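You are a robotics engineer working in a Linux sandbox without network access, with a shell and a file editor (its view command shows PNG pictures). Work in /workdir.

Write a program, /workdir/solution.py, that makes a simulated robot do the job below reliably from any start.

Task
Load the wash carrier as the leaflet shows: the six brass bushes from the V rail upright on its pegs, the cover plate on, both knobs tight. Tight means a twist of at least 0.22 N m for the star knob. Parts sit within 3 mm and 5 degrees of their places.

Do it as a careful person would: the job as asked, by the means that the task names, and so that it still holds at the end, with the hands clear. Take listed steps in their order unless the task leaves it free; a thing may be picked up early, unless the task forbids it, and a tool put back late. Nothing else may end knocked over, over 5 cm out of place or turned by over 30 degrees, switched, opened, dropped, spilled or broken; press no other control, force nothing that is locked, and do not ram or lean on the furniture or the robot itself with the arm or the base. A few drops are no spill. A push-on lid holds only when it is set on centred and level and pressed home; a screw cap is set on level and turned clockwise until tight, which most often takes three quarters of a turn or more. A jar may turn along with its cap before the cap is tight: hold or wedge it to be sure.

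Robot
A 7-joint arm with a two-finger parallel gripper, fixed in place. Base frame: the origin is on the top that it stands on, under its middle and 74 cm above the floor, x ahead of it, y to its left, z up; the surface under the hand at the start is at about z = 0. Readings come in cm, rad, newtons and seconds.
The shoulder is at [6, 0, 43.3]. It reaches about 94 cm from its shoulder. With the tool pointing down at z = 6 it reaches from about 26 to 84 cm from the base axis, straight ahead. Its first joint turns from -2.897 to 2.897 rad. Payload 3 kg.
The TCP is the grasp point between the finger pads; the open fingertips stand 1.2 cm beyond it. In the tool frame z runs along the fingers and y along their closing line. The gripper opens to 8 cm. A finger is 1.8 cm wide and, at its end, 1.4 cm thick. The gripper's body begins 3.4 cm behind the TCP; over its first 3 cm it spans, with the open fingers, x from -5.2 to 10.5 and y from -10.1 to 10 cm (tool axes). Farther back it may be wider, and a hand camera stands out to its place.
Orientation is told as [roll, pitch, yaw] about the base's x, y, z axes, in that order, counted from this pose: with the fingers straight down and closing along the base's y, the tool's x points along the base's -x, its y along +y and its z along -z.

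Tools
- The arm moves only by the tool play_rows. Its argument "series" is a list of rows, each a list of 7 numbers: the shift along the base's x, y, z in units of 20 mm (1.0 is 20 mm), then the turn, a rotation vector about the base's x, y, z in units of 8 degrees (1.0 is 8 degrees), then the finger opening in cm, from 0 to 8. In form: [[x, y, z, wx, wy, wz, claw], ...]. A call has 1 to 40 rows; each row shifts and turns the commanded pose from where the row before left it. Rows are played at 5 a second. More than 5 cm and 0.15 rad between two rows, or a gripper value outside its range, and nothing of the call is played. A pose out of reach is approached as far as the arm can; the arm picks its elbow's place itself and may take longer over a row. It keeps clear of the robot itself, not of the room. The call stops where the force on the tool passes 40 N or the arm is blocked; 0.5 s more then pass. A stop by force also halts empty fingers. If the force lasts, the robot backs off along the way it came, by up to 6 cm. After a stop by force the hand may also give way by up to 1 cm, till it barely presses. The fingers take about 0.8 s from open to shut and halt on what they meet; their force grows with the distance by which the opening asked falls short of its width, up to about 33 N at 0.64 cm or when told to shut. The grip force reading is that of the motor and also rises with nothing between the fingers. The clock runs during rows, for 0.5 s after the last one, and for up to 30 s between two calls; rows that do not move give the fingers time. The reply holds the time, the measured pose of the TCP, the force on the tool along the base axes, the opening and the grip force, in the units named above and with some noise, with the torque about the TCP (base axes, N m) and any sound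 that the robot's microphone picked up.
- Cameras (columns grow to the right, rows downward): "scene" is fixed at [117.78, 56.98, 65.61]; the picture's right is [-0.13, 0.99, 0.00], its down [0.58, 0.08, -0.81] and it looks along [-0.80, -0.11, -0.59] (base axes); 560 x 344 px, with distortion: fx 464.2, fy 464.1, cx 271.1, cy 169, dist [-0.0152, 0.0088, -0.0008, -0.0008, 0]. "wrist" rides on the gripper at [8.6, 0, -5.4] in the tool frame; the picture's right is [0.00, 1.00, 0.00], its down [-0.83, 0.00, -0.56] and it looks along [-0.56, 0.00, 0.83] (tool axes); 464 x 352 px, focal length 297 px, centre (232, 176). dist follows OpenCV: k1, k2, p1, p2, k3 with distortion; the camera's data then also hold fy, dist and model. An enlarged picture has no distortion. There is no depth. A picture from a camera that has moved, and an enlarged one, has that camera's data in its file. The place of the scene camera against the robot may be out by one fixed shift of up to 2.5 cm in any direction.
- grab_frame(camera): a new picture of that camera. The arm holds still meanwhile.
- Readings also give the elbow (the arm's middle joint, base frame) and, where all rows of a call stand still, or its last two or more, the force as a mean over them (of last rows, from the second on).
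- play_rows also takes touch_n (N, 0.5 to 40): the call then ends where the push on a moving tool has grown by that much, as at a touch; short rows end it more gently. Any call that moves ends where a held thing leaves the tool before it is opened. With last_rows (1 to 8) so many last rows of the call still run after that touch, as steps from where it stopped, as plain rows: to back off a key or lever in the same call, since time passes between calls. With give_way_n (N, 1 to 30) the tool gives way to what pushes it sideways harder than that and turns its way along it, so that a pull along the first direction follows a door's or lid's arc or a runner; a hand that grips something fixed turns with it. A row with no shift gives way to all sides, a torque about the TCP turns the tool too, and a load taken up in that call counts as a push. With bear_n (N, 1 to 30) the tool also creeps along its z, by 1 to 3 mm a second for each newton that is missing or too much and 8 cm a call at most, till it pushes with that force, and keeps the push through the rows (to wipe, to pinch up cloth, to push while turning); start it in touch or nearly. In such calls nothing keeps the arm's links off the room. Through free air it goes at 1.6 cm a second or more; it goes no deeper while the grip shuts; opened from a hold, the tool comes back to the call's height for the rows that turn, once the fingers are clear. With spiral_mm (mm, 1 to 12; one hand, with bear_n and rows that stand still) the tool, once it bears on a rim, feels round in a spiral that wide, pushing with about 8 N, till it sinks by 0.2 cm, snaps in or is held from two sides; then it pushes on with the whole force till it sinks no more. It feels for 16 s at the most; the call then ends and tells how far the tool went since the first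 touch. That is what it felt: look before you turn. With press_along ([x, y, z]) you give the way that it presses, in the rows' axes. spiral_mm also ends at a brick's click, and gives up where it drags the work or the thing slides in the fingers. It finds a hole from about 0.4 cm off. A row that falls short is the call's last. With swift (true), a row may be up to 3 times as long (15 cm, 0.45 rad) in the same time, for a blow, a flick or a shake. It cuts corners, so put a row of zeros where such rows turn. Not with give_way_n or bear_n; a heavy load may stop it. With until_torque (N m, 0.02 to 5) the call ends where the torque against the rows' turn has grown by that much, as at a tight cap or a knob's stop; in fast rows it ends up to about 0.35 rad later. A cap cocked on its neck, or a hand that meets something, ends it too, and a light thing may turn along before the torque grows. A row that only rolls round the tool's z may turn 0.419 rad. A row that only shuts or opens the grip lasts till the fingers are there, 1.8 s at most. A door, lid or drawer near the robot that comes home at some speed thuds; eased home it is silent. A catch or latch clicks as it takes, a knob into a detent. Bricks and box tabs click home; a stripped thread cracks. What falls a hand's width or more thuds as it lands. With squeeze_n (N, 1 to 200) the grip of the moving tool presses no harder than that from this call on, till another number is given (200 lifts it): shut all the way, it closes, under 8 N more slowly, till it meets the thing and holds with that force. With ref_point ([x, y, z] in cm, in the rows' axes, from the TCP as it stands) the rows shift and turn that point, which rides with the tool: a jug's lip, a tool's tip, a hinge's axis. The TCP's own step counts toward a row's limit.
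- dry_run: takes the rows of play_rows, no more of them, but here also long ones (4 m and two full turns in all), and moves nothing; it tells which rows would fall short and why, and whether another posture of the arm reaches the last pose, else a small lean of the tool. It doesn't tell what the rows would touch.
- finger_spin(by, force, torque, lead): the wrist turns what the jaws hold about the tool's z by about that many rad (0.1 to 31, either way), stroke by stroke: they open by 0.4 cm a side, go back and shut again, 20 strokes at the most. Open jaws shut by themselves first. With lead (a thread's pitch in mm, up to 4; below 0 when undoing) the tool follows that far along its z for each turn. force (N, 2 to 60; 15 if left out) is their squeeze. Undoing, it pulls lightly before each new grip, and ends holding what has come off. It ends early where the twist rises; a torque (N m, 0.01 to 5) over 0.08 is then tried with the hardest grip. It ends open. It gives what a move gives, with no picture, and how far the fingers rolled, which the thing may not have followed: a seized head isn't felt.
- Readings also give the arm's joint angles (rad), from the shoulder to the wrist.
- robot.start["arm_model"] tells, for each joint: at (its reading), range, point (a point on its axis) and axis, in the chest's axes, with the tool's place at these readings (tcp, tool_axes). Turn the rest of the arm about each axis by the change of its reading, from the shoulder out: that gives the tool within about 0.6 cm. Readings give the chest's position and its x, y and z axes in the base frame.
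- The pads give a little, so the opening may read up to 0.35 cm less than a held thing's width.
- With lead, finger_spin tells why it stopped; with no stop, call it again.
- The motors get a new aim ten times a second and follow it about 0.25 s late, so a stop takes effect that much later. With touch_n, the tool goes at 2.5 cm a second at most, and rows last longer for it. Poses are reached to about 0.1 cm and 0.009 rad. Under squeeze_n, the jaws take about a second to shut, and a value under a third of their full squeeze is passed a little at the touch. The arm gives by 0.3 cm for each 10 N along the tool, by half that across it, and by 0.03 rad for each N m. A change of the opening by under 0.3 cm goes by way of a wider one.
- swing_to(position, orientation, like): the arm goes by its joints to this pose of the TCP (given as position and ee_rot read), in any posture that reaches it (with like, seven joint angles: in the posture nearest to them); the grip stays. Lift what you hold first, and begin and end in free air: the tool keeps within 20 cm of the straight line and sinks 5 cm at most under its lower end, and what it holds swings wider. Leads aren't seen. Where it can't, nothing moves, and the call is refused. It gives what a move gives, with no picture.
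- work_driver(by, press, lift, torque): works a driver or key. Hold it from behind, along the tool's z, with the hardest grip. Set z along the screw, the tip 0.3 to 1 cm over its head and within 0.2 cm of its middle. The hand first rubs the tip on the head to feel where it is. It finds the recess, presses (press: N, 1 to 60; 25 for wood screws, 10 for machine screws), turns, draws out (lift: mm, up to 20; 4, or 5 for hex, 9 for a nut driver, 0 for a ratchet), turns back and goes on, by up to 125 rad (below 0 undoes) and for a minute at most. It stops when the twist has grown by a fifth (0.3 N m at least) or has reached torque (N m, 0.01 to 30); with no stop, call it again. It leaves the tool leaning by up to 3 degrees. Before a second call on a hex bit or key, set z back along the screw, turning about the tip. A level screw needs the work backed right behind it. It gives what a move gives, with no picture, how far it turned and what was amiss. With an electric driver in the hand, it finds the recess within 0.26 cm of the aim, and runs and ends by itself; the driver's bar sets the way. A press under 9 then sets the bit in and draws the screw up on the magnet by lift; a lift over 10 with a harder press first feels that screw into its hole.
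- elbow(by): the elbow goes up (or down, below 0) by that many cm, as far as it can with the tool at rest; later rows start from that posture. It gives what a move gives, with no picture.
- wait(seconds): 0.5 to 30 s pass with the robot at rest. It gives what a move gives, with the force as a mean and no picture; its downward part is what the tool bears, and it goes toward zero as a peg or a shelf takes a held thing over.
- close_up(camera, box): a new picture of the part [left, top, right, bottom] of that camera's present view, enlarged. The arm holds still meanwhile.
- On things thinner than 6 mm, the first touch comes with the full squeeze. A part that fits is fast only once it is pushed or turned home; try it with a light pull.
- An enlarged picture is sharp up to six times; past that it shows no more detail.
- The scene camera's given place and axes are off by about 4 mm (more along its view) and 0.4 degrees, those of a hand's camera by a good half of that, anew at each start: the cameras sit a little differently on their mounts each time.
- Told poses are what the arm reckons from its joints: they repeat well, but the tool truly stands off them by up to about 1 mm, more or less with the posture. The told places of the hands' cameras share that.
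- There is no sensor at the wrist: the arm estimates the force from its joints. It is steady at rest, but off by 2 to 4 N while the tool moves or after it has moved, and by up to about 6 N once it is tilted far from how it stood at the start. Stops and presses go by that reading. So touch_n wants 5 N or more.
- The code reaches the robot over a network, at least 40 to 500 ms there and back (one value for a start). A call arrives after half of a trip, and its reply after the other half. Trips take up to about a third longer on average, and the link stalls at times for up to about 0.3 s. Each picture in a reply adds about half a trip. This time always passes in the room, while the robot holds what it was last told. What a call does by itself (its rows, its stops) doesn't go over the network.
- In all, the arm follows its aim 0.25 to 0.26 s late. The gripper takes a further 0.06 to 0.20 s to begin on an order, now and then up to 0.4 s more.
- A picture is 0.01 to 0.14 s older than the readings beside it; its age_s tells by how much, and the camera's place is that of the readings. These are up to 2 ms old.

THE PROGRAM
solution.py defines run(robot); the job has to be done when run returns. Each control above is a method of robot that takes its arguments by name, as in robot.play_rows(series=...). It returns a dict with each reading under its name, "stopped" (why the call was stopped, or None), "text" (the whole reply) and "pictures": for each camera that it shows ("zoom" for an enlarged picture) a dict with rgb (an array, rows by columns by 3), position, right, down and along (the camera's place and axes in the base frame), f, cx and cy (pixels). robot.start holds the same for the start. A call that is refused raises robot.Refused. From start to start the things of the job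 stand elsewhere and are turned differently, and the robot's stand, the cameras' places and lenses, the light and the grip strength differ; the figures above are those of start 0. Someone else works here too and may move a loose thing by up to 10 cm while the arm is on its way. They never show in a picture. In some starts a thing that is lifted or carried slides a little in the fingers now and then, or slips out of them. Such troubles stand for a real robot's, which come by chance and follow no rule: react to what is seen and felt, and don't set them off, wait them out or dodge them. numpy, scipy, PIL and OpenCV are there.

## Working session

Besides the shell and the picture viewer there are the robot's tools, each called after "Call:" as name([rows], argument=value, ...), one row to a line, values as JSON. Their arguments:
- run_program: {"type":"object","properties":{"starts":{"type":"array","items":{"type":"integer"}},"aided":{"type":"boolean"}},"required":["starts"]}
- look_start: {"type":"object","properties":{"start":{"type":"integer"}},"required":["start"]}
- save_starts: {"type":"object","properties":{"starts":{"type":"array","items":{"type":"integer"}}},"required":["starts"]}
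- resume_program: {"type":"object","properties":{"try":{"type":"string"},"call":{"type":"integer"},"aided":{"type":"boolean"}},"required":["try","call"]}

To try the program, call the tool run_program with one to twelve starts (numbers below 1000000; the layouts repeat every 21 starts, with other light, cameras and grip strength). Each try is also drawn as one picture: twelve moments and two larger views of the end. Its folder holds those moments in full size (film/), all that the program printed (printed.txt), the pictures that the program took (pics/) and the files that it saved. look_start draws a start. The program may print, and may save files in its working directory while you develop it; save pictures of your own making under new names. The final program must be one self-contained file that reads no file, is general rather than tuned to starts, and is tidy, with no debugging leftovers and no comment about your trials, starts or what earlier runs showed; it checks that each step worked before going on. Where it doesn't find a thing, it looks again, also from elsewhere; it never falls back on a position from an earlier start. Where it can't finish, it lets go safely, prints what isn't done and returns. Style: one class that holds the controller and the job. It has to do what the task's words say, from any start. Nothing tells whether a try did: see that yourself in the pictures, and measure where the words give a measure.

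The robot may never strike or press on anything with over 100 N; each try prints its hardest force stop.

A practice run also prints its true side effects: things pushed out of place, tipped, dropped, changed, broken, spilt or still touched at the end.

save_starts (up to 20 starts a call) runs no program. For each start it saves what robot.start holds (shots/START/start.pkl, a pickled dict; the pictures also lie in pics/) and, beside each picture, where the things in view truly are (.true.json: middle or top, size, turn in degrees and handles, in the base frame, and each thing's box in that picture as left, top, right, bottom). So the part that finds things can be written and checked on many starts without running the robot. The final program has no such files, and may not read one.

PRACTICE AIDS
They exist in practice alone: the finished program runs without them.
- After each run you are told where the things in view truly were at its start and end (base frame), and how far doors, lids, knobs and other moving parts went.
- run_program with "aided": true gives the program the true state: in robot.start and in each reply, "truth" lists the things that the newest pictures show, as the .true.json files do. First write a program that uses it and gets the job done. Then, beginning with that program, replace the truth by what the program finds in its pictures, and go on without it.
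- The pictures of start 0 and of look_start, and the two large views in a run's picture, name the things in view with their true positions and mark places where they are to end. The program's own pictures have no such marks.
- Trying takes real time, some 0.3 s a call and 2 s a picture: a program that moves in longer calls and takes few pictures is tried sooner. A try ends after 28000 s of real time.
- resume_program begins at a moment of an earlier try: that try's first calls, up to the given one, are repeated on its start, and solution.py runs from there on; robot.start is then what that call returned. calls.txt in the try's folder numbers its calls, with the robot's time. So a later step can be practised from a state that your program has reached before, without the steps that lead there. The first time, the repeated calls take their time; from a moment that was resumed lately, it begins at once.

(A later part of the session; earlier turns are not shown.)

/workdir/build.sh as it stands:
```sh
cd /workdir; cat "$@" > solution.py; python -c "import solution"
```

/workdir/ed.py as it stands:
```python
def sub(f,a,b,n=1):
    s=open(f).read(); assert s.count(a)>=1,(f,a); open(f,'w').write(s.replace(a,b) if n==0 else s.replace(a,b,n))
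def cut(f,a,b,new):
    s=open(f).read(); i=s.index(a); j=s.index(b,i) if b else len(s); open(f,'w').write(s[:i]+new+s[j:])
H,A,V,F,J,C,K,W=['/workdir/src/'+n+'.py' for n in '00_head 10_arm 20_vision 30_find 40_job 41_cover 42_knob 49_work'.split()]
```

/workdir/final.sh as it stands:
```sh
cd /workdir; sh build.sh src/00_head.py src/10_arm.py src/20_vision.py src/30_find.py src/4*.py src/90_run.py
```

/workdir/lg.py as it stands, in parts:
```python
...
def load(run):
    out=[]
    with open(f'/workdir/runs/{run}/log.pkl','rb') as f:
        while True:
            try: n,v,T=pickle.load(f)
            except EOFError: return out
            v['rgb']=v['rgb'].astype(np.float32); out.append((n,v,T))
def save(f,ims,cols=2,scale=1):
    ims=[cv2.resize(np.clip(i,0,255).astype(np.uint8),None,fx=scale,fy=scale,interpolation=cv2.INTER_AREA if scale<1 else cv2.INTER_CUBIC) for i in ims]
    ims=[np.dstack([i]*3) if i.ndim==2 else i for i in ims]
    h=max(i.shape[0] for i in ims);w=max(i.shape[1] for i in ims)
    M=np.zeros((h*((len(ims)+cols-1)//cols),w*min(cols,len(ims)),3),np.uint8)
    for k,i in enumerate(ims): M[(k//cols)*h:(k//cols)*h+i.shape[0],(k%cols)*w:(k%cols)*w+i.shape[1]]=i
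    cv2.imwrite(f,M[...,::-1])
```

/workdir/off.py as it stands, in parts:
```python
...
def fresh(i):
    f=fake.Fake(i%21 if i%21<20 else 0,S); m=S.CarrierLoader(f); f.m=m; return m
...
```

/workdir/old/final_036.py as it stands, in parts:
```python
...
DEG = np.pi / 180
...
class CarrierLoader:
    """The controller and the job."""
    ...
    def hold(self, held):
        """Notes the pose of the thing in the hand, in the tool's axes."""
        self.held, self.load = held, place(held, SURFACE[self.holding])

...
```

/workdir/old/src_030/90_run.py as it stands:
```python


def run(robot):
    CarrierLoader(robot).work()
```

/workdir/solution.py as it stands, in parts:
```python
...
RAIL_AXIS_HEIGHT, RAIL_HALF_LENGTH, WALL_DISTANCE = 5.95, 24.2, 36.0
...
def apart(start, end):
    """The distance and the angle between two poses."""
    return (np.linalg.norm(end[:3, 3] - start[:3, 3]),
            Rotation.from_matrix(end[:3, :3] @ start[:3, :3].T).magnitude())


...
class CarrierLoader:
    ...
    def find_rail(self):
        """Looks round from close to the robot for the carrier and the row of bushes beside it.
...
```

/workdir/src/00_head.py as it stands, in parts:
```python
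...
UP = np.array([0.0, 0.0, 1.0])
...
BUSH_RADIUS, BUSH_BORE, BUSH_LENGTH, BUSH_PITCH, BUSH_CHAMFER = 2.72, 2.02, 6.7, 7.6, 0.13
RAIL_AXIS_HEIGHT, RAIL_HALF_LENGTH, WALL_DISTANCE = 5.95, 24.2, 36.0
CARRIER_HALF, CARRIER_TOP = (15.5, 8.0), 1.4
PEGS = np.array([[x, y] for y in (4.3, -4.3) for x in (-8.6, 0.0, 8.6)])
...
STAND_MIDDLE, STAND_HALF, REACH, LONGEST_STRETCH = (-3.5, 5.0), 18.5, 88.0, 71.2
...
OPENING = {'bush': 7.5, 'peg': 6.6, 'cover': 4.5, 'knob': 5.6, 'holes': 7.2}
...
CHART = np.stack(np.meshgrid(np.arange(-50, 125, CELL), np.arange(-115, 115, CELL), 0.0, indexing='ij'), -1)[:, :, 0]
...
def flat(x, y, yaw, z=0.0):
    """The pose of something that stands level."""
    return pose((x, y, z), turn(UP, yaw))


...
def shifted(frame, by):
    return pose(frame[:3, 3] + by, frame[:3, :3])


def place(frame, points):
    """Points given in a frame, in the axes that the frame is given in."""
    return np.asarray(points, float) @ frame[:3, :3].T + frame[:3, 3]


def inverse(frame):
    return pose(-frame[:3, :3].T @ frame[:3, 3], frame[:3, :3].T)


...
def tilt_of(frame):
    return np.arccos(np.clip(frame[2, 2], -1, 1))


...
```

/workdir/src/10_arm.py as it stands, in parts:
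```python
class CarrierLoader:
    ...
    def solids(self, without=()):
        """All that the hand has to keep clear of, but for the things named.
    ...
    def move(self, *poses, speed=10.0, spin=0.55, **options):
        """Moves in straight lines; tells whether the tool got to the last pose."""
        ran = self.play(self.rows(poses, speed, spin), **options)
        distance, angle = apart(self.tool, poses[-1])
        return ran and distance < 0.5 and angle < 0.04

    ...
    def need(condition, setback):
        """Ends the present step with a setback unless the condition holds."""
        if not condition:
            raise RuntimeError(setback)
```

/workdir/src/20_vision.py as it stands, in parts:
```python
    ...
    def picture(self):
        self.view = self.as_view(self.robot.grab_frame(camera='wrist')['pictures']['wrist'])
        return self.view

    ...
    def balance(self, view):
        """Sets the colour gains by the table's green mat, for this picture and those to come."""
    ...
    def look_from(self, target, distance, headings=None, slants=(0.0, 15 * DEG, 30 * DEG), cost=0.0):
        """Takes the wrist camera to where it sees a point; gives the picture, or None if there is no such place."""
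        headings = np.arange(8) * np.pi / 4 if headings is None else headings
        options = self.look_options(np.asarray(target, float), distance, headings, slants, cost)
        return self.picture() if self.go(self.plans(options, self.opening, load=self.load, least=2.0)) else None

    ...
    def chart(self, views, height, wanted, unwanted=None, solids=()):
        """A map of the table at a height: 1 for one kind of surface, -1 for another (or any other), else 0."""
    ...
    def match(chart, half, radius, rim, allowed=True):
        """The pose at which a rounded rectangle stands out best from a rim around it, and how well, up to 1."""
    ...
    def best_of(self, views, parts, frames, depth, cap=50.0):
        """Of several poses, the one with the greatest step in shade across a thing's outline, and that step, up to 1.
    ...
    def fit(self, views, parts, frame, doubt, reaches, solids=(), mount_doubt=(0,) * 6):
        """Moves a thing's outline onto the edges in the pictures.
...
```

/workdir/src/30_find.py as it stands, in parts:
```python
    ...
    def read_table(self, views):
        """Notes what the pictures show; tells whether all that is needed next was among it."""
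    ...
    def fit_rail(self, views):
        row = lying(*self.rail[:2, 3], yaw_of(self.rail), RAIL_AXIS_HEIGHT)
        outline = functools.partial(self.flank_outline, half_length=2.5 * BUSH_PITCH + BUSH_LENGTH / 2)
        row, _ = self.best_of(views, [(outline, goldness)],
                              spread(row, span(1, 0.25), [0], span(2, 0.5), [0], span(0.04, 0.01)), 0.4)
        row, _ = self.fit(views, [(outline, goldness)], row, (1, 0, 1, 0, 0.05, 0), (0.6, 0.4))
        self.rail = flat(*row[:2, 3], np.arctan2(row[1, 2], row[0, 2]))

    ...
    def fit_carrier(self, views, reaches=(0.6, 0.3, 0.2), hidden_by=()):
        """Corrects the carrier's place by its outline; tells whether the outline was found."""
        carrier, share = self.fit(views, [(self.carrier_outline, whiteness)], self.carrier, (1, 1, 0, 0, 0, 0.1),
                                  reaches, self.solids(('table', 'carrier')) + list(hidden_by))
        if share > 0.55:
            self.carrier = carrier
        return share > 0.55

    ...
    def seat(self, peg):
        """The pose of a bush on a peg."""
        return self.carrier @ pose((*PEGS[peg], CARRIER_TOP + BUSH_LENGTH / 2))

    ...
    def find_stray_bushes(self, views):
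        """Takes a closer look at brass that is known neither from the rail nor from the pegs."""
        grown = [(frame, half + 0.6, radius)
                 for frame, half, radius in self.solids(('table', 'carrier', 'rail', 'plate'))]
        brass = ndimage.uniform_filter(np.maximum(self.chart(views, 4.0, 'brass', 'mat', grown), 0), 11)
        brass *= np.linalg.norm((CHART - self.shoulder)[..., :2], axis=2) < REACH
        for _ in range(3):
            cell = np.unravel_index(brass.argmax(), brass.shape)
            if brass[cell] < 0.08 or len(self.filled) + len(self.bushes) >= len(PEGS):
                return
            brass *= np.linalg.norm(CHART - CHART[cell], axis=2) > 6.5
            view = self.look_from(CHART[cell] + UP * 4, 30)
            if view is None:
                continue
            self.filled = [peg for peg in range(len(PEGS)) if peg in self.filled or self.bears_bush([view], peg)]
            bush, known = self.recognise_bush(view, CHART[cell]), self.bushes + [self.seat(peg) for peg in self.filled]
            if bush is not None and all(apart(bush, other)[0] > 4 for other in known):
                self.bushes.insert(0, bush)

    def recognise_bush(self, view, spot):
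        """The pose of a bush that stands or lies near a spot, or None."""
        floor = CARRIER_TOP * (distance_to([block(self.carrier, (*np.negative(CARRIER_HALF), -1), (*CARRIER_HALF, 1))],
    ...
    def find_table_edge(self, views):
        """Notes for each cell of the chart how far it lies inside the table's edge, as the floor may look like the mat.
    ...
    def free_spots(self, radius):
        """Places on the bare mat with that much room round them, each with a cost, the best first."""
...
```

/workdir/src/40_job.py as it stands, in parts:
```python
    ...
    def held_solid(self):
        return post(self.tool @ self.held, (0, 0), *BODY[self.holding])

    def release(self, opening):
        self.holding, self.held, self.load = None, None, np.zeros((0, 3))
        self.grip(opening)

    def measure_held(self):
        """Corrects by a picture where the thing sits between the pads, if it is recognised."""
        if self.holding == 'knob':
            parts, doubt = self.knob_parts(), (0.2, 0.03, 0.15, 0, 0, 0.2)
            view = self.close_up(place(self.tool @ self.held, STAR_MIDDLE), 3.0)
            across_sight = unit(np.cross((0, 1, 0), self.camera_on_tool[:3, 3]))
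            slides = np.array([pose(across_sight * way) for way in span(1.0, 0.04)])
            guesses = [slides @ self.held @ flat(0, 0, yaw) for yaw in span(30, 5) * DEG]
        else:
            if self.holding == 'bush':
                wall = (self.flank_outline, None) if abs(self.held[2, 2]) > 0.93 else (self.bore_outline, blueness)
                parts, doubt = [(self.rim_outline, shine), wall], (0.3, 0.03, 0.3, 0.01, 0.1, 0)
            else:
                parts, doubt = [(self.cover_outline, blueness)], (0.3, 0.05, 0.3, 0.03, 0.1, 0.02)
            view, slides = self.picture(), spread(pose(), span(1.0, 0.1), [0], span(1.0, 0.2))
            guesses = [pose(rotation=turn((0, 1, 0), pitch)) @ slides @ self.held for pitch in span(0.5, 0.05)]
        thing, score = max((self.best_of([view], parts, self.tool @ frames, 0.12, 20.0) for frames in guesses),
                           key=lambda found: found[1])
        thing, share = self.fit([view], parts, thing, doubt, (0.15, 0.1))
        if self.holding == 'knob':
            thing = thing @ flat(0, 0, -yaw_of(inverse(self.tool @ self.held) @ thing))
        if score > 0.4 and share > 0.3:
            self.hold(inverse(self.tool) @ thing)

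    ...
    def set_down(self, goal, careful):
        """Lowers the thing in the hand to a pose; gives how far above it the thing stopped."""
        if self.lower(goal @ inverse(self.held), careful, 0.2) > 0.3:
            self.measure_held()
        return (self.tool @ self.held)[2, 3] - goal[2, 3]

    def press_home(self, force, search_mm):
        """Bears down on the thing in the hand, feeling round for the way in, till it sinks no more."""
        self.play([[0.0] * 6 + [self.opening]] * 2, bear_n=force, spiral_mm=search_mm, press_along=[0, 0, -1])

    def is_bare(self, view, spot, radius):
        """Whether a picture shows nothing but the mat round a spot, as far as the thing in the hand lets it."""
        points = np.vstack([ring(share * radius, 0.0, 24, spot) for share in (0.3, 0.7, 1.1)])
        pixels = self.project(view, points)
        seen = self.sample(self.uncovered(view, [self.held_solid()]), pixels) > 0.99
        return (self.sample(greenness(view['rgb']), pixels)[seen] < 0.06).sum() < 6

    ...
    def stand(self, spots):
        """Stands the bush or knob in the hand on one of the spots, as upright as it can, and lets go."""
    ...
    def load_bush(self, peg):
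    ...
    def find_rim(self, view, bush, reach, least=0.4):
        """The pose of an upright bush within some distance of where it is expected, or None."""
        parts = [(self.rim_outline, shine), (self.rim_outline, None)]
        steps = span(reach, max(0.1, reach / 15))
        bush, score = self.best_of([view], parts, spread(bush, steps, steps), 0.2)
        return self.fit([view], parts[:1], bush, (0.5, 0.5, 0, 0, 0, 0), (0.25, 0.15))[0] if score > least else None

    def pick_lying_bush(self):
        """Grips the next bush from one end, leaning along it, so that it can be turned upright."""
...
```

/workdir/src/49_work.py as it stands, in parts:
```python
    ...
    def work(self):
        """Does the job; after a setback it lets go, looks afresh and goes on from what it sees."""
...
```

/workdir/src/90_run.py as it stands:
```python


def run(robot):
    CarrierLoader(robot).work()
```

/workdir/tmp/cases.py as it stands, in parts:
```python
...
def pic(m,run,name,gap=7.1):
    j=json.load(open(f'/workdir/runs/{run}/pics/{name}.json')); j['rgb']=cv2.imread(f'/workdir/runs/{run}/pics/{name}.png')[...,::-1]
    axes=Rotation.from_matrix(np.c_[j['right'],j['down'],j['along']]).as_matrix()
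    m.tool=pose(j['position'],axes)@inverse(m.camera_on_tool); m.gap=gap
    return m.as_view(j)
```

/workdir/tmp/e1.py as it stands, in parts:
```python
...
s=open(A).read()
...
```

View /workdir/tmp/s.png

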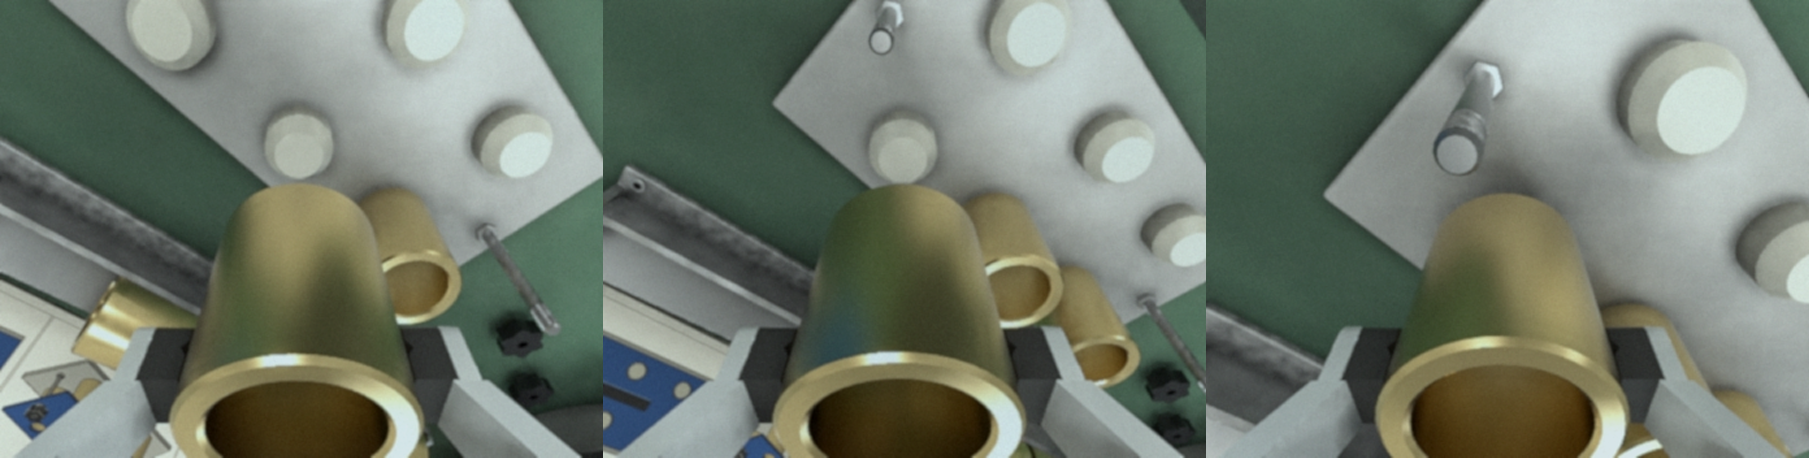

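```bash
cd /workdir && cat > tmp/r75d.py <<'EOF'
import sys; sys.path.insert(0,'/workdir/tmp')
from cases import *
run='036_start75'
m=fresh(75)
first=[m.balance(pic(m,run,n+'_wrist',8)) for n in ('003','006','008')]
carrier, cs = m.match(m.chart(first, CARRIER_TOP, 'white', 'mat'), CARRIER_HALF, 0, 2.5)
row, rs = m.match(m.chart(first, RAIL_AXIS_HEIGHT, 'brass'), (3 * BUSH_PITCH - 0.5, 2.4), 0, 3, np.linalg.norm(CHART - carrier[:3, 3], axis=2) < 35)
m.rail = row if place(inverse(row), carrier[:3, 3])[1] < 0 else row @ flat(0, 0, np.pi)
first+=[m.balance(pic(m,run,n+'_wrist',8)) for n in ('012','015')]
m.fit_rail(first); print(m.read_table(first))
views=[pic(m,run,n+'_wrist',8) for n in ('018','020','022','025')]
c,share=m.fit(views,[(m.carrier_outline,whiteness)],m.carrier,(1,1,0,0,0,0.1),(1.5,0.8,0.4,0.2,0.2),m.solids(('table','carrier')),(0.2,0.2,0.2,0.004,0.004,0)); m.carrier=c
m.calibrated=True; m.fit_rail(first); m.find_table_edge(first); m.read_table(first)
print('clutter',[(b[0][:2,3],b[1]) for b in m.clutter])
def look(target,*a,**k):
    print('  look at',np.round(target,1)); return None
m.look_from=look
m.filled=[0,1]
if __name__=='__main__':
    views=[m.balance(pic(m,run,n+'_wrist',8)) for n in ('142','145')]
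    print(m.read_table(views), m.filled, len(m.bushes))
    grown = [(frame, half + 0.6, radius) for frame, half, radius in m.solids(('table', 'carrier', 'rail', 'plate'))]
    a=m.chart(views, 4.0, 'brass', 'mat', grown)
    grown2=[(frame, half + 0.8, radius) for frame, half, radius in m.solids(('table',))]
    b=m.chart(views, 3.0, 'mat', solids=grown2)
    f=lambda x:np.dstack([np.clip(128+127*x,0,255)]*3)[::-1,::-1][:260,100:400].astype(np.uint8)
    lg.save('tmp/s.png',[v['rgb'].clip(0,255).astype(np.uint8) for v in views]+[cv2.resize(f(a),(464,352)),cv2.resize(f(b),(464,352))],2,1.3)
EOF
python tmp/r75d.py; sed -n '/def solids/,/return/p' src/10_arm.py
```

```text
True
clutter [(array([16.04, 29.66]), array([2.86, 7.08, 2.75])), (array([31.83, 57.32]), array([16.95,  5.5 ,  2.75])), (array([78.78, 33.84]), array([6.12, 3.24, 2.75])), (array([85.88, 79.13]), array([5.8 , 7.04, 2.75])), (array([98.55, 30.05]), array([11.23,  7.77,  2.75])), (array([107.75,  48.5 ]), array([8.81, 6.33, 2.75]))]
False [0, 1] 3
    def solids(self, without=()):
        """All that the hand has to keep clear of, but for the things named.

        The 'bush' and the 'knob' are those that are next in turn: the first of their lists.
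        """
        base = pose()
        found = []
        if 'stand' not in without:
            found += [block(flat(*STAND_MIDDLE, 0), (-STAND_HALF, -STAND_HALF, 7), (STAND_HALF, STAND_HALF, 10)),
                      post(base, (0, 0), 11.5, 0, 7), post(base, self.shoulder[:2], 8.0, 10, 50),
                      post(base, (-18, 16), 5, 10, 110), block(base, (-10, -10, 10), (8, 10, 20))]
        if 'table' not in without:
            found.append(block(base, (-200, -200, -50), (200, 200, 0)))
            if self.rail is not None:
                found.append(block(self.rail, (-200, WALL_DISTANCE, 0), (200, 200, 200)))
        if 'clutter' not in without:
            found += self.clutter or []
        if self.rail is not None and 'rail' not in without:
            found += [block(self.rail, (-RAIL_HALF_LENGTH, -4, 0), (RAIL_HALF_LENGTH, 4, 1.0)),
                      block(self.rail, (-RAIL_HALF_LENGTH, -2.35, 0), (RAIL_HALF_LENGTH, 2.35, 4.2))]
            found += [block(self.rail, (end - 0.3, -2, 0), (end + 0.3, 2, 4.55)) for end in (-23.9, 23.9)]
        if self.leaflet is not None:
            board = self.leaflet @ pose(rotation=turn((1, 0, 0), -LEAFLET_LEAN))
            found.append(block(board, (-LEAFLET_HALF_WIDTH, 0, 0), (LEAFLET_HALF_WIDTH, 4, LEAFLET_LENGTH)))
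            found.append(block(self.leaflet, (-LEAFLET_HALF_WIDTH, 9, 0), (LEAFLET_HALF_WIDTH, 19.5, 15)))
        if self.carrier is not None and 'carrier' not in without:
            found.append(block(self.carrier, (*np.negative(CARRIER_HALF), 0), (*CARRIER_HALF, CARRIER_TOP)))
            if 'pegs' not in without:
                found += [post(self.carrier, peg, PEG_RADIUS, 0, PEG_TOP) for peg in PEGS]
        if self.carrier is not None and 'loaded' not in without:
            found += [post(self.carrier, PEGS[peg], BUSH_RADIUS, CARRIER_TOP, COVER_SEAT) for peg in self.filled]
        if self.carrier is not None and 'studs' not in without:
            found += [post(self.carrier, stud, STUD_RADIUS + 0.2, CARRIER_TOP, STUD_TOP) for stud in STUDS]
            found += [post(self.carrier, STUDS[stud], KNOB_RADIUS, COVER_SEAT, STUD_TOP + 1) for stud in self.knobs_on]
        if self.cover is not None and self.holding != 'cover':
            if 'plate' not in without:
                found.append(block(self.cover, (*np.negative(COVER_HALF), 0), (*COVER_HALF, COVER_THICKNESS)))
            if 'handle' not in without:
                found.append(block(self.cover, (*np.negative(HANDLE_HALF), 0), (*HANDLE_HALF, HANDLE_TOP)))
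        found += [post(bush, (0, 0), BUSH_RADIUS, -BUSH_LENGTH / 2, BUSH_LENGTH / 2)
                  for bush in self.bushes['bush' in without:]]
        found += [post(knob, (0, 0), KNOB_RADIUS, 0, KNOB_HEIGHT) for knob in self.knobs['knob' in without:]]
        return found
```

View /workdir/tmp/s.png

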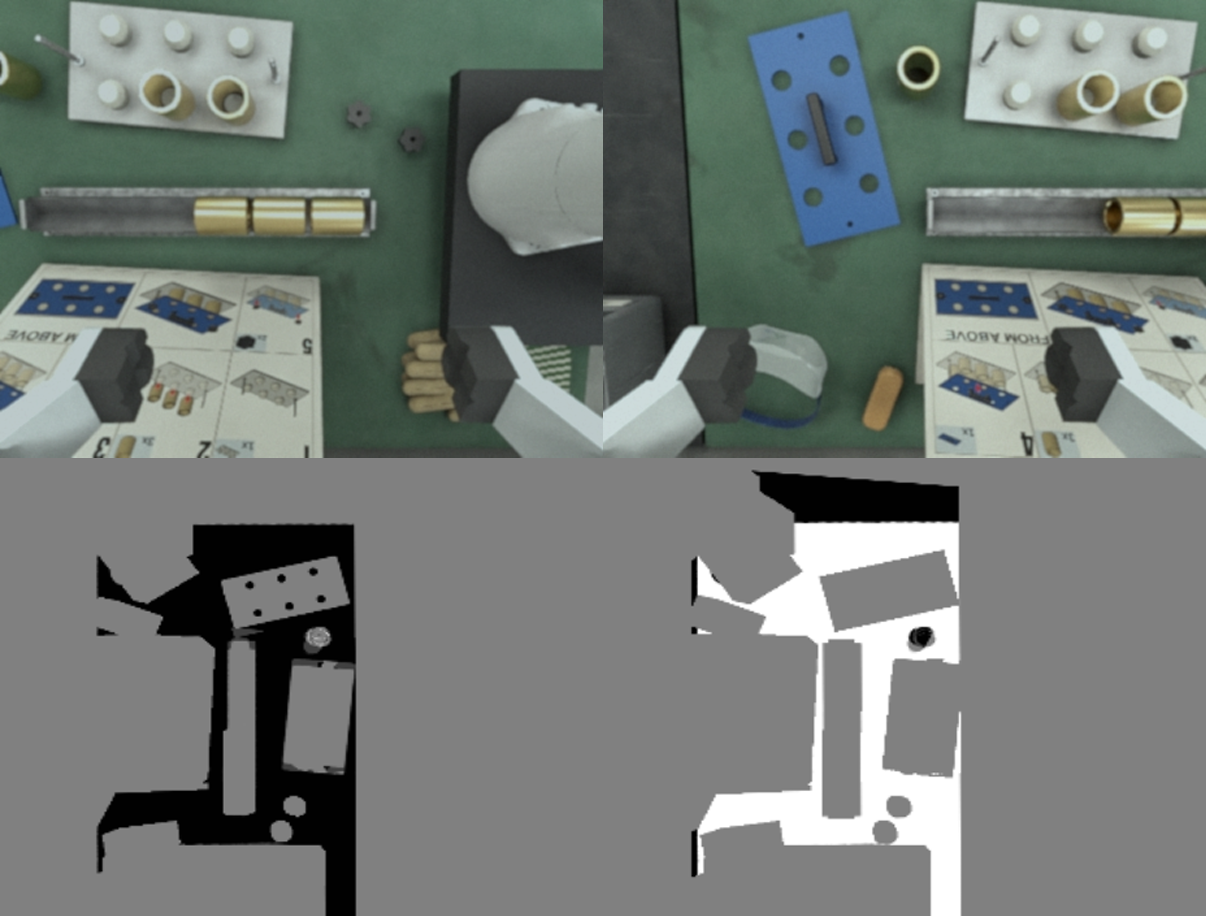

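```bash
cd /workdir && cat > tmp/e37.py <<'EOF'
from ed import *
sub(J,'''        thing, score = max((self.best_of([view], parts, self.tool @ frames, 0.12, 20.0) for frames in guesses),
                           key=lambda found: found[1])
        thing, share = self.fit([view], parts, thing, doubt, (0.15, 0.1))
''','''        rough = sorted((self.best_of([view], parts, self.tool @ frames, 0.12, 20.0) for frames in guesses),
                       key=lambda found: -found[1])
        thing, share, score = max(((*self.fit([view], parts, frame, doubt, (0.15, 0.1)), score)
                                   for frame, score in rough[:5]), key=lambda found: found[1] + found[2])
''')
sub(J,'''        self.measure_held()
        self.need(self.fit_carrier([self.view], hidden_by=[self.held_solid()])
                  or any(self.find_rim(self.view, self.seat(other), 0.3) is not None for other in self.filled),
                  'the carrier is not where it was')
        too_high = self.set_down(self.seat(peg) @ flat(0, 0, plan['heading']), 3.8)
        if too_high > 1.3:
            self.move(shifted(self.tool, UP * 7))
        self.need(too_high <= 1.3, 'the bush does not go onto its peg')
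        self.release(OPENING['peg'])
        self.move(shifted(self.tool, UP * 8))
        self.need(self.find_rim(self.picture(), self.seat(peg), 0.3) is not None, 'the bush does not sit on its peg')
        self.filled.append(peg)
''','''        for _ in range(3):
            self.measure_held()
            self.need(self.fit_carrier([self.view], hidden_by=[self.held_solid()])
                      or any(self.find_rim(self.view, self.seat(other), 0.3) is not None for other in self.filled),
                      'the carrier is not where it was')
            if self.set_down(self.seat(peg) @ flat(0, 0, plan['heading']), 3.8) < 1.3:
                break
            self.move(shifted(self.tool, UP * 7))
        else:
            raise RuntimeError('the bush does not go onto its peg')
        self.release(OPENING['peg'])
        self.move(shifted(self.tool, UP * 8))
        self.need(self.find_rim(self.picture(), self.seat(peg), 0.3) is not None, 'the bush does not sit on its peg')
        self.filled.append(peg)
''')
sub(F,'''        """Takes a closer look at brass that is known neither from the rail nor from the pegs."""
        grown = [(frame, half + 0.6, radius)
                 for frame, half, radius in self.solids(('table', 'carrier', 'rail', 'plate'))]
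        brass = ndimage.uniform_filter(np.maximum(self.chart(views, 4.0, 'brass', 'mat', grown), 0), 11)
        brass *= np.linalg.norm((CHART - self.shoulder)[..., :2], axis=2) < REACH
        for _ in range(3):
            cell = np.unravel_index(brass.argmax(), brass.shape)
            if brass[cell] < 0.08 or len(self.filled) + len(self.bushes) >= len(PEGS):
                return
            brass *= np.linalg.norm(CHART - CHART[cell], axis=2) > 6.5
            view = self.look_from(CHART[cell] + UP * 4, 30)
''','''        """Takes a closer look at brass, and at anything else on the mat, that is not accounted for."""
        def grown(*without):
            return [(frame, half + 0.6, radius) for frame, half, radius in self.solids(('table', *without))]

        brass = self.chart(views, 4.0, 'brass', 'mat', grown('carrier', 'rail', 'plate'))
        other = -self.chart(views, 4.0, 'mat', solids=grown()) * self.on_table(3.0)
        strange = ndimage.uniform_filter(np.maximum(np.maximum(brass, 0), 0.4 * other), 11) * self.on_table(-7.0)
        for _ in range(3):
            for spot in self.searched:
                strange *= np.linalg.norm(CHART - spot, axis=2) > 6.5
            cell = np.unravel_index(strange.argmax(), strange.shape)
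            if strange[cell] < 0.08 or len(self.filled) + len(self.bushes) >= len(PEGS):
                return
            self.searched.append(CHART[cell])
            view = self.look_from(CHART[cell] + UP * 4, 30)
''')
EOF
grep -n "def find_stray_bushes" -A26 src/30_find.py | tail -12; cat tmp/dev_drop.py; cat dev_main.py; cat dev.sh
```

```text
199-            bush, known = self.recognise_bush(view, CHART[cell]), self.bushes + [self.seat(peg) for peg in self.filled]
200-            if bush is not None and all(apart(bush, other)[0] > 4 for other in known):
201-                self.bushes.insert(0, bush)
202-
203-    def recognise_bush(self, view, spot):
204-        """The pose of a bush that stands or lies near a spot, or None."""
205-        floor = CARRIER_TOP * (distance_to([block(self.carrier, (*np.negative(CARRIER_HALF), -1), (*CARRIER_HALF, 1))],
206-                                           spot[None])[0] < 0)
207-        upright = self.find_rim(view, pose(spot + UP * (floor + BUSH_LENGTH / 2)), 3.5, 0.6)
208-        if upright is not None:
209-            return upright
210-        steps = span(3.2, 0.4)
CAR = {0: [42.3, 37.1], 1: [23.4, -43.7], 2: [47.4, -12.6], 3: [47.0, -12.0], 4: [25.8, -42.7], 5: [33.9, -39.7], 6: [55.1, -12.3], 7: [48.1, -3.4], 8: [21.2, -49.1], 9: [27.3, -41.2], 10: [49.3, -10.4], 11: [29.3, -40.0], 12: [51.1, -15.1], 13: [29.1, -39.4], 14: [52.7, -3.0], 15: [55.0, -1.1], 16: [44.5, -5.5], 17: [33.9, -40.0], 18: [46.7, -11.5], 19: [44.9, -1.8]}

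m.survey()
layout = min(CAR, key=lambda i: np.linalg.norm(CAR[i] - m.carrier[:2, 3]))
CASES = {0: ('bush', 'take', (1,), 3), 1: ('bush', 'take', (1,), 6), 2: ('bush', 'take', (2,), 3), 3: ('bush', 'take', (2,), 7),
         4: ('bush', 'held', (1,), 0), 5: ('bush', 'held', (2,), 0), 6: ('knob', 'take', (1, 2), 3), 7: ('knob', 'take', (1, 2), 5),
         8: ('knob', 'take', (1, 2), 7), 9: ('knob', 'take', (1, 2), 10), 11: ('bush', 'take', (3,), 4), 12: ('knob', 'take', (1, 2, 3, 4), 6)}
thing, when, counts, height = CASES[layout]
print('case', layout, CASES[layout])
count = [0]
def slip():
    count[0] += 1
    if count[0] in counts:
        if height: m.move(shifted(m.tool, UP * height), speed=6.0)
        m.robot.play_rows(series=[[0] * 6 + [min(8, m.gap + 1.0)]] + [[0, 0, 0.5, 0, 0, 0, min(8, m.gap + 1.0)]] * 3)
        m.note(m.robot.play_rows(series=[[0] * 6 + [0]]))
take, held, step = m.take, m.measure_held, m.next_step
def take2(name, *a, **k):
    take(name, *a, **k)
    if name == thing and when == 'take': slip()
def held2():
    if m.holding == thing and when == 'held': slip()
    held()
def step2():
    if thing == 'bush':
        if len(m.filled) >= 3: m.tight = True
        else: step()
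    elif len(m.knobs_on) == 2 or (m.knobs_on and count[0] > max(counts)): m.tight = True
    else: m.put_knob_on(1 - (0 not in m.knobs_on))
m.take, m.measure_held, m.next_step = take2, held2, step2
m.parking_tries = {}
m.work()
m.work()
cd /workdir; sh build.sh src/00_head.py src/10_arm.py src/20_vision.py src/30_find.py src/4*.py src/dev_tail.py
```

```bash
cd /workdir && python - <<'EOF'
s=open('tmp/e37.py').read()
s=s.replace("""        for _ in range(3):
            for spot in self.searched:
                strange *= np.linalg.norm(CHART - spot, axis=2) > 6.5
""","""        for spot in self.false_bushes:
            strange *= np.linalg.norm(CHART - spot, axis=2) > 4.0
        for _ in range(3):
""").replace("""            self.searched.append(CHART[cell])
""","""            strange *= np.linalg.norm(CHART - CHART[cell], axis=2) > 6.5
""")
s+='''
sub(F,"""            if bush is not None and all(apart(bush, other)[0] > 4 for other in known):
""","""            if bush is None:
                self.false_bushes.append(CHART[cell])
            elif all(apart(bush, one)[0] > 4 for one in known):
""")
sub(F,"""        views = [] if self.calibrated else self.find_rail()
""","""        self.false_bushes, self.good_places = [], []
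        views = [] if self.calibrated else self.find_rail()
""")
sub(F,"""    def find_knobs(self, views):
""","""    def on_table(self, margin):
        \\"\\"\\"Which cells of the chart lie within reach and at least that far inside the table's edges.\\"\\"\\"
        return ((self.bench > margin) & (place(inverse(self.rail), CHART)[..., 1] < WALL_DISTANCE - max(margin, 0))
                & (np.linalg.norm((CHART - self.shoulder)[..., :2], axis=2) < REACH))

    def find_knobs(self, views):
""")
sub(F,"""        on_table = (self.bench > -7) & (place(inverse(self.rail), CHART)[..., 1] < WALL_DISTANCE)
        levels = [(0.0, self.chart(views, 1.6, 'dark', 'mat', self.solids(('table', 'clutter'))),
                   on_table & (np.linalg.norm((CHART - self.shoulder)[..., :2], axis=2) < REACH))]
""","""        levels = [(0.0, self.chart(views, 1.6, 'dark', 'mat', self.solids(('table', 'clutter'))), self.on_table(-7.0))]
""")
sub(A,"""        self.bushes, self.knobs, self.clutter, self.false_knobs = [], [], None, []
        self.mat = self.bench = None
""","""        self.bushes, self.knobs, self.false_bushes, self.false_knobs = [], [], [], []
        self.mat = self.bench = self.clutter = None
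""")
'''
open('tmp/e37.py','w').write(s)
EOF
grep -n "self.mat = self.bench" src/*.py; cat ed.py; PYTHONPATH=. python tmp/e37.py; sh final.sh; awk 'length>120{print FILENAME": "FNR}' solution.py; sed -n 1,30p tmp/st.py
```

```text
src/10_arm.py:15:        self.mat = self.bench = None
def sub(f,a,b,n=1):
    s=open(f).read(); assert s.count(a)>=1,(f,a); open(f,'w').write(s.replace(a,b) if n==0 else s.replace(a,b,n))
def cut(f,a,b,new):
    s=open(f).read(); i=s.index(a); j=s.index(b,i) if b else len(s); open(f,'w').write(s[:i]+new+s[j:])
H,A,V,F,J,C,K,W=['/workdir/src/'+n+'.py' for n in '00_head 10_arm 20_vision 30_find 40_job 41_cover 42_knob 49_work'.split()]
import sys; sys.path.insert(0,'/workdir')
from off import *
import pickle
def state(run,n):
    m=fresh(int(run.split('start')[1])); m.__dict__.update(pickle.load(open(f'runs/{run}/state_{n}.pkl','rb'))); return m
if __name__=='__main__':
  ims=[]
  for run,n in (('025_start23',253),('025_start26',245),('025_start24',248)):
    m=state(run,n)
    if m.held is None: m.holding='knob'; m.hold(inverse(tool_pose((0,0,1.6),0,-42*DEG)@pose((0,0,-0.5)))); m.knobs.pop(0)
    m.joints=np.array([0,0.3,0,2.5,0,0.6,0])
    spots=m.free_spots(KNOB_RADIUS); print(run,[(s.round().tolist(),round(float(c),1)) for s,c in spots])
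    O=[m.standing_option(s,c,h) for s,c in spots for h in np.arange(16)*np.pi/8]
    S=m.solids()
    tip=m.room([o['poses'][1] for o in O],m.fingers(5.6),S); body=m.room([o['poses'][1] for o in O],m.hand_body,S)
    print(' tip',np.percentile(tip,[10,50,90]),'body',np.percentile(body,[10,50,90]), m.held[:3,3])
    P=m.plans(O,5.6); print(len(P))
    ims.append(cv2.resize(top(m,spots)[60:320,40:400],None,fx=1.3,fy=1.3,interpolation=0))
  lg.save('tmp/s.png',ims,3,1)
```

```bash
cd /workdir && cat off.py | head -40; sh dev.sh; python tmp/r75d.py 2>&1 | tail -8
```

```text
import sys; sys.path.insert(0,'/workdir')
import solution as S, fake, numpy as np, lg, cv2, time
from solution import *
np.set_printoptions(precision=2,suppress=True,linewidth=200)
def fresh(i):
    f=fake.Fake(i%21 if i%21<20 else 0,S); m=S.CarrierLoader(f); f.m=m; return m
def old(v,m):
    return {'rgb':v['rgb']*m.gain,'told':v['told'],'focal':float(np.ravel(v['focal'])[0]),'centre':v['centre'],'open':v['open'].astype(np.float32),'tool':v.get('tool')}
def xyw(f): return None if f is None else np.array([*f[:3,3],yaw_of(f)/DEG])
def draw(m,v,parts,frame,im=None,col=(255,0,0)):
    im=np.clip(v['rgb'],0,255).astype(np.uint8).copy() if im is None else im
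    for o in parts:
        e=o(place(inverse(frame),m.eye(v)[:3,3]))
        for p in m.project(v,place(frame,e[:,:3])): cv2.circle(im,tuple(np.clip(p*8,-9999,99999).round().astype(int)),7,col,-1,cv2.LINE_AA,3)
    return im
def top(m,spots=()):
    im=np.zeros((*CHART.shape[:2],3),np.uint8); im[m.mat]=(40,120,60)
    im[distance_to(m.solids(('table','clutter')),CHART+UP*0.3)<0]=(200,200,200)
    if m.clutter: im[distance_to(m.clutter,CHART+UP*0.3)<0]=(200,80,0)
    for k in m.knobs: im[np.linalg.norm(CHART-k[:3,3],axis=2)<2]=(255,0,255)
    for k in m.bushes: im[np.linalg.norm((CHART-k[:3,3])[...,:2],axis=2)<2]=(255,200,0)
    for s,c in spots: im[np.linalg.norm(CHART[...,:2]-s,axis=2)<0.8]=(0,255,255)
    return im
def views(run):
    return lg.load(run)
def restore(run,entry):
    n,v,T=entry; m=fresh(int(run.split('start')[1])); m.__dict__.update(v['state']); m.tool=v['tool']
    v={**v,'rgb':v['rgb']*m.gain,'open':v['open'].astype(np.float32)}; m.view=v
    return m,v
True
clutter [(array([16.04, 29.66]), array([2.86, 7.08, 2.75])), (array([31.83, 57.32]), array([16.95,  5.5 ,  2.75])), (array([78.78, 33.84]), array([6.12, 3.24, 2.75])), (array([85.88, 79.13]), array([5.8 , 7.04, 2.75])), (array([98.55, 30.05]), array([11.23,  7.77,  2.75])), (array([107.75,  48.5 ]), array([8.81, 6.33, 2.75]))]
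  look at [ 74. -14.   4.]
False [0, 1] 3
```

```bash
cd /workdir && cat src/dev_tail.py; cat lg.py; ls -d runs/03[0-9]* | tr '\n' ' '; ls runs/*/log.pkl | tail -30
```

```text
import os, pickle, sys, time, traceback
np.set_printoptions(precision=2, suppress=True, linewidth=200)


class Proxy:
    def __init__(self, robot, calls):
        self.r, self.calls, self.start, self.Refused, self.truth = robot, calls, robot.start, robot.Refused, robot.start.get('truth')
        self.log = open('log.txt', 'a', buffering=1)

    def __getattr__(self, name):
        def call(**k):
            self.calls += 1
            f = sys._getframe(1); names = []
            while f and len(names) < 9:
                names.append(f.f_code.co_name); f = f.f_back
            self.who = [n for n in names if n not in ('play', 'move', 'picture', 'go', 'swing', 'as_view', '<lambda>', 'run', 'work', 'attempt', 'do_job')][:2]
            try:
                r = getattr(self.r, name)(**k)
            except self.Refused as e:
                print(self.calls, name, 'REFUSED', e, file=self.log); raise
            if name in ('grab_frame', 'close_up'):
                self.truth = r.get('truth')
            elif name == 'dry_run':
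                if 'fall short' in r['text']: print(self.calls, 'dry', r['text'][:200], file=self.log)
            else:
                opt = {a: b for a, b in k.items() if a not in ('series', 'position', 'orientation', 'like')}
                print(self.calls, '%.0fs' % r['time'], name[:5], '<'.join(self.who), opt or '', 'p', r['position'], 'r', np.array(r['ee_rot']) / DEG, 'f', r['wrist_force'], 'gap', r['finger_gap'], r['grip_force'], r['stopped'] or '',
                      *[l for l in r['text'].split('\n') if l.split(':')[0] not in r and not l.startswith(('joint', 'chest', 'elbow', 'ee_', 'pos')) and l.strip() and len(l) < 400 and 'truth' not in l], file=self.log)
            return r
        return call


class Dev(CarrierLoader):
    def pr(self, *a):
        print('   ', *a, file=self.robot.log)

    def as_view(self, picture):
        v = super().as_view(picture)
        R = self.robot
        with open('log.pkl', 'ab') as f:
            pickle.dump((f"{R.calls} {'<'.join(getattr(R, 'who', []) if 'who' in R.__dict__ else [])}",
                         {**v, 'rgb': picture['rgb'], 'open': v['open'].astype(bool), 'tool': self.tool, 'state': self.state(False)}, R.truth), f)
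        return v

    def state(self, full=True):
        skip = ('robot', 'reply', 'view', 'tool', 'joints', 'gap', 'force', 'stopped') + (() if full else ('mat', 'hand_body'))
        return pickle.loads(pickle.dumps({k: v for k, v in self.__dict__.items() if k not in skip and not callable(v)}))

    def mark(self, name):
        pickle.dump(self.state(), open(f'state_{self.robot.calls}.pkl', 'wb'))
        print(f'== {self.robot.calls} {name}', file=self.robot.log)

    def true(self, word, near):
        T = [t for t in self.robot.truth or [] if word in t['name']]
        if T:
            t = min(T, key=lambda t: np.linalg.norm(t['centre'] - near)); return 'true', t['centre'], t['yaw'], t.get('tilt')
        return ()

    def measure_held(self):
        before = self.held
        super().measure_held(); ok = self.held is not before; w = self.tool @ self.held
        self.pr('held', self.holding, ok, 'moved', self.held[:3, 3] - before[:3, 3], '%.1f' % (apart(before, self.held)[1] / DEG), 'at', w[:3, 3], '%.1f tilt %.1f' % (yaw_of(w) / DEG, tilt_of(w) / DEG), *self.true(self.holding, w[:3, 3]))
        return ok

    def look_at_knob(self, axes, shifts):
        a, k = super().look_at_knob(axes, shifts)
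        self.pr('knob on stud', a[:2, 3], k[:3, 3], 'gap %.2f' % (k[2, 3] - KNOB_SEAT), *self.true('knob', k[:3, 3]), 'cover', *self.true('cover', k[:3, 3]))
        return a, k

    def best_of(self, views, parts, *a, **k):
        r = super().best_of(views, parts, *a, **k)
        if sys._getframe(1).f_code.co_name != '<genexpr>': self.pr('best', sys._getframe(1).f_code.co_name, '%.2f' % r[1])
        return r

    def fit(self, views, parts, frame, *a, **k):
        r = super().fit(views, parts, frame, *a, **k)
        self.pr('fit', sys._getframe(1).f_code.co_name, '%.2f' % r[1], r[0][:3, 3], '%.2f' % (yaw_of(r[0]) / DEG), 'by', r[0][:3, 3] - frame[:3, 3])
        return r

    def plans(self, options, *a, **k):
        t = time.process_time(); r = super().plans(options, *a, **k)
        self.pr('plans', sys._getframe(1).f_code.co_name, len(options), len(r), '%.1fs' % (time.process_time() - t), *(['cost %.1f room %.1f' % (r[0]['cost'], r[0]['room']), r[0]['posture']] if r else []))
        return r

    def need(self, condition, setback):
        if not condition: self.pr('SETBACK', setback)
        CarrierLoader.need(condition, setback)


for _name in ('survey', 'calibrate', 'load_bush', 'put_cover_on', 'fetch_cover', 'seat_cover', 'put_knob_on', 'start_knob', 'run_down', 'tighten', 'let_go', 'park_knobs', 'tighten_knobs'):
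    def _wrap(name):
        def method(self, *a, **k):
            self.mark(f'{name} {a if all(isinstance(x, int) for x in a) else ""}')
            return getattr(CarrierLoader, name)(self, *a, **k)
        return method
    if hasattr(CarrierLoader, _name): setattr(Dev, _name, _wrap(_name))


def run(robot):
    proxy = Proxy(robot, 0)
    resumed = robot.start['time'] > 0
    if resumed:
        proxy.start = {**robot.start, 'pictures': robot.grab_frame(camera='wrist')['pictures']}
    m = Dev(proxy)
    if resumed:
        best = None
        for line in open('/workdir/resume.txt'):
            name, n = line.split(); f = f'/workdir/runs/{name}/state_{n}.pkl'
            s = pickle.load(open(f, 'rb'))
            if np.allclose(s['model_angles'], m.model_angles, atol=1e-3) and np.allclose(s['camera_on_tool'], m.camera_on_tool, atol=0.08): best = f, s, int(n)
        print('state', best[0]); m.__dict__.update({k: v for k, v in best[1].items() if k not in m.__dict__ or type(v) == type(m.__dict__[k]) or m.__dict__[k] is None or v is None}); proxy.calls = best[2] + 1
    try:
        exec(open('/workdir/dev_main.py').read(), {**globals(), 'm': m, 'resumed': resumed})
    except Exception:
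        traceback.print_exc(file=sys.stdout, limit=-3)
import pickle,numpy as np,cv2
def load(run):
    out=[]
    with open(f'/workdir/runs/{run}/log.pkl','rb') as f:
        while True:
            try: n,v,T=pickle.load(f)
            except EOFError: return out
            v['rgb']=v['rgb'].astype(np.float32); out.append((n,v,T))
def save(f,ims,cols=2,scale=1):
    ims=[cv2.resize(np.clip(i,0,255).astype(np.uint8),None,fx=scale,fy=scale,interpolation=cv2.INTER_AREA if scale<1 else cv2.INTER_CUBIC) for i in ims]
    ims=[np.dstack([i]*3) if i.ndim==2 else i for i in ims]
    h=max(i.shape[0] for i in ims);w=max(i.shape[1] for i in ims)
    M=np.zeros((h*((len(ims)+cols-1)//cols),w*min(cols,len(ims)),3),np.uint8)
    for k,i in enumerate(ims): M[(k//cols)*h:(k//cols)*h+i.shape[0],(k%cols)*w:(k%cols)*w+i.shape[1]]=i
    cv2.imwrite(f,M[...,::-1])
runs/030_start0 runs/030_start1 runs/030_start11 runs/030_start12 runs/030_start2 runs/030_start3 runs/030_start4 runs/030_start5 runs/030_start6 runs/030_start7 runs/030_start8 runs/030_start9 runs/031_start41 runs/031_start42 runs/031_start43 runs/031_start44 runs/031_start45 runs/031_start46 runs/031_start47 runs/031_start48 runs/031_start49 runs/031_start50 runs/031_start51 runs/031_start52 runs/032_start41 runs/032_start42 runs/032_start44 runs/032_start46 runs/032_start49 runs/032_start50 runs/032_start53 runs/032_start58 runs/033_start41 runs/033_start42 runs/033_start45 runs/033_start53 runs/033_start54 runs/033_start55 runs/033_start56 runs/033_start57 runs/033_start58 runs/033_start59 runs/033_start60 runs/033_start61 runs/034_start62 runs/034_start63 runs/034_start64 runs/034_start65 runs/034_start66 runs/034_start67 runs/034_start68 runs/034_start69 runs/034_start70 runs/034_start71 runs/034_start72 runs/034_start73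 runs/035_start0 runs/035_start1 runs/035_start6 runs/035_start66 runs/035_start68 runs/035_start70 runs/036_start74 runs/036_start75 runs/036_start76 runs/036_start77 runs/036_start79 runs/036_start80 runs/036_start81 runs/036_start82 runs/036_start83 runs/036_start84 runs/036_start85 runs/030_start6/log.pkl
runs/030_start7/log.pkl
runs/030_start8/log.pkl
runs/030_start9/log.pkl
runs/032_start41/log.pkl
runs/032_start42/log.pkl
runs/032_start44/log.pkl
runs/032_start46/log.pkl
runs/032_start49/log.pkl
runs/032_start50/log.pkl
runs/032_start53/log.pkl
runs/032_start58/log.pkl
runs/033_start41/log.pkl
runs/033_start42/log.pkl
runs/033_start45/log.pkl
runs/033_start53/log.pkl
runs/033_start54/log.pkl
runs/033_start55/log.pkl
runs/033_start56/log.pkl
runs/033_start57/log.pkl
runs/033_start58/log.pkl
runs/033_start59/log.pkl
runs/033_start60/log.pkl
runs/033_start61/log.pkl
runs/035_start0/log.pkl
runs/035_start1/log.pkl
runs/035_start6/log.pkl
runs/035_start66/log.pkl
runs/035_start68/log.pkl
runs/035_start70/log.pkl
```

```bash
cd /workdir && sh final.sh && cat > tmp/reg37.py <<'EOF'
import sys,glob; sys.path.insert(0,'/workdir'); sys.path.insert(0,'/workdir/old')
from off import *
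import final_036 as O
from multiprocessing import Pool
def one(run):
    out=[]
    L=lg.load(run)
    m=None
    for e in L:
        n,v,T=e
        if 'measure_held' not in n: continue
        if m is None: m=fresh(int(run.split('start')[1]))
        m.__dict__.update(v['state']); m.tool=v['tool']
        w={**v,'rgb':v['rgb']*m.gain,'open':v['open'].astype(np.float32)}
        m.picture=lambda: w; m.close_up=lambda *a: w
        prior=m.held
        t=time.process_time(); O.CarrierLoader.measure_held(m); a=m.held; t1=time.process_time()-t
        m.hold(prior); t=time.process_time(); m.measure_held(); b=m.held; t2=time.process_time()-t
        d,ang=apart(a,b)
        tr=None
        if T:
            c=[np.array(x['centre']) for x in T if m.holding in x['name']]
            if c: 
                off={'bush':0,'knob':1.1,'cover':2.2}[m.holding]
                pa,pb=place(m.tool@a,(0,0,off)),place(m.tool@b,(0,0,off))
                c=min(c,key=lambda x:np.linalg.norm(x-pa)); tr=(np.linalg.norm(c-pa),np.linalg.norm(c-pb))
        out.append((run,n,m.holding,d,ang/DEG,t1,t2,tr,apart(prior,a),apart(prior,b)))
    return out
runs=[r.split('/')[1] for r in sorted(glob.glob('runs/03[0235]_*/log.pkl'))]
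with Pool(4) as p: R=sum(p.map(one,runs),[])
print(len(R))
for k in ('bush','knob','cover'):
    Q=[r for r in R if r[2]==k]; print(k,len(Q),'time',np.mean([r[5] for r in Q]).round(2),np.mean([r[6] for r in Q]).round(2),'differ',sum(r[3]>0.08 or r[4]>1.5 for r in Q))
for r in R:
    if r[3]>0.08 or r[4]>1.5: print(r[0],r[1],r[2],'%.2f %.1f'%r[3:5],None if r[7] is None else np.round(r[7],2),'from prior old %.2f %.0f new %.2f %.0f'%(r[8][0],r[8][1]/DEG,r[9][0],r[9][1]/DEG))
EOF
nproc; OMP_NUM_THREADS=1 timeout 570 python tmp/reg37.py
```

```text
2
328
bush 241 time 0.24 0.32 differ 1
knob 43 time 0.17 0.29 differ 0
cover 44 time 0.33 0.4 differ 0
030_start4 90 measure_held<measure_held bush 0.31 0.2 [0.18 0.2 ] from prior old 0.00 0 new 0.31 0
```

```bash
cd /workdir && cat > dev_main.py <<'EOF'
m.survey()
m.load_bush(0)
m.pick_lying_bush(); m.stand(m.free_spots(BUSH_RADIUS))
print('stood at', m.bushes[0][:3, 3])
m.bushes = []
step, survey = m.next_step, m.survey
def step2():
    if len(m.filled) >= 3: m.tight = True
    else: step()
def survey2():
    survey(); print('survey', m.filled, [(b[:3, 3].round(1).tolist(), round(tilt_of(b) / DEG)) for b in m.bushes], m.false_bushes)
m.next_step, m.survey = step2, survey2
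m.parking_tries = {}
m.work()
EOF
sh dev.sh
```

```text
(no output)
```

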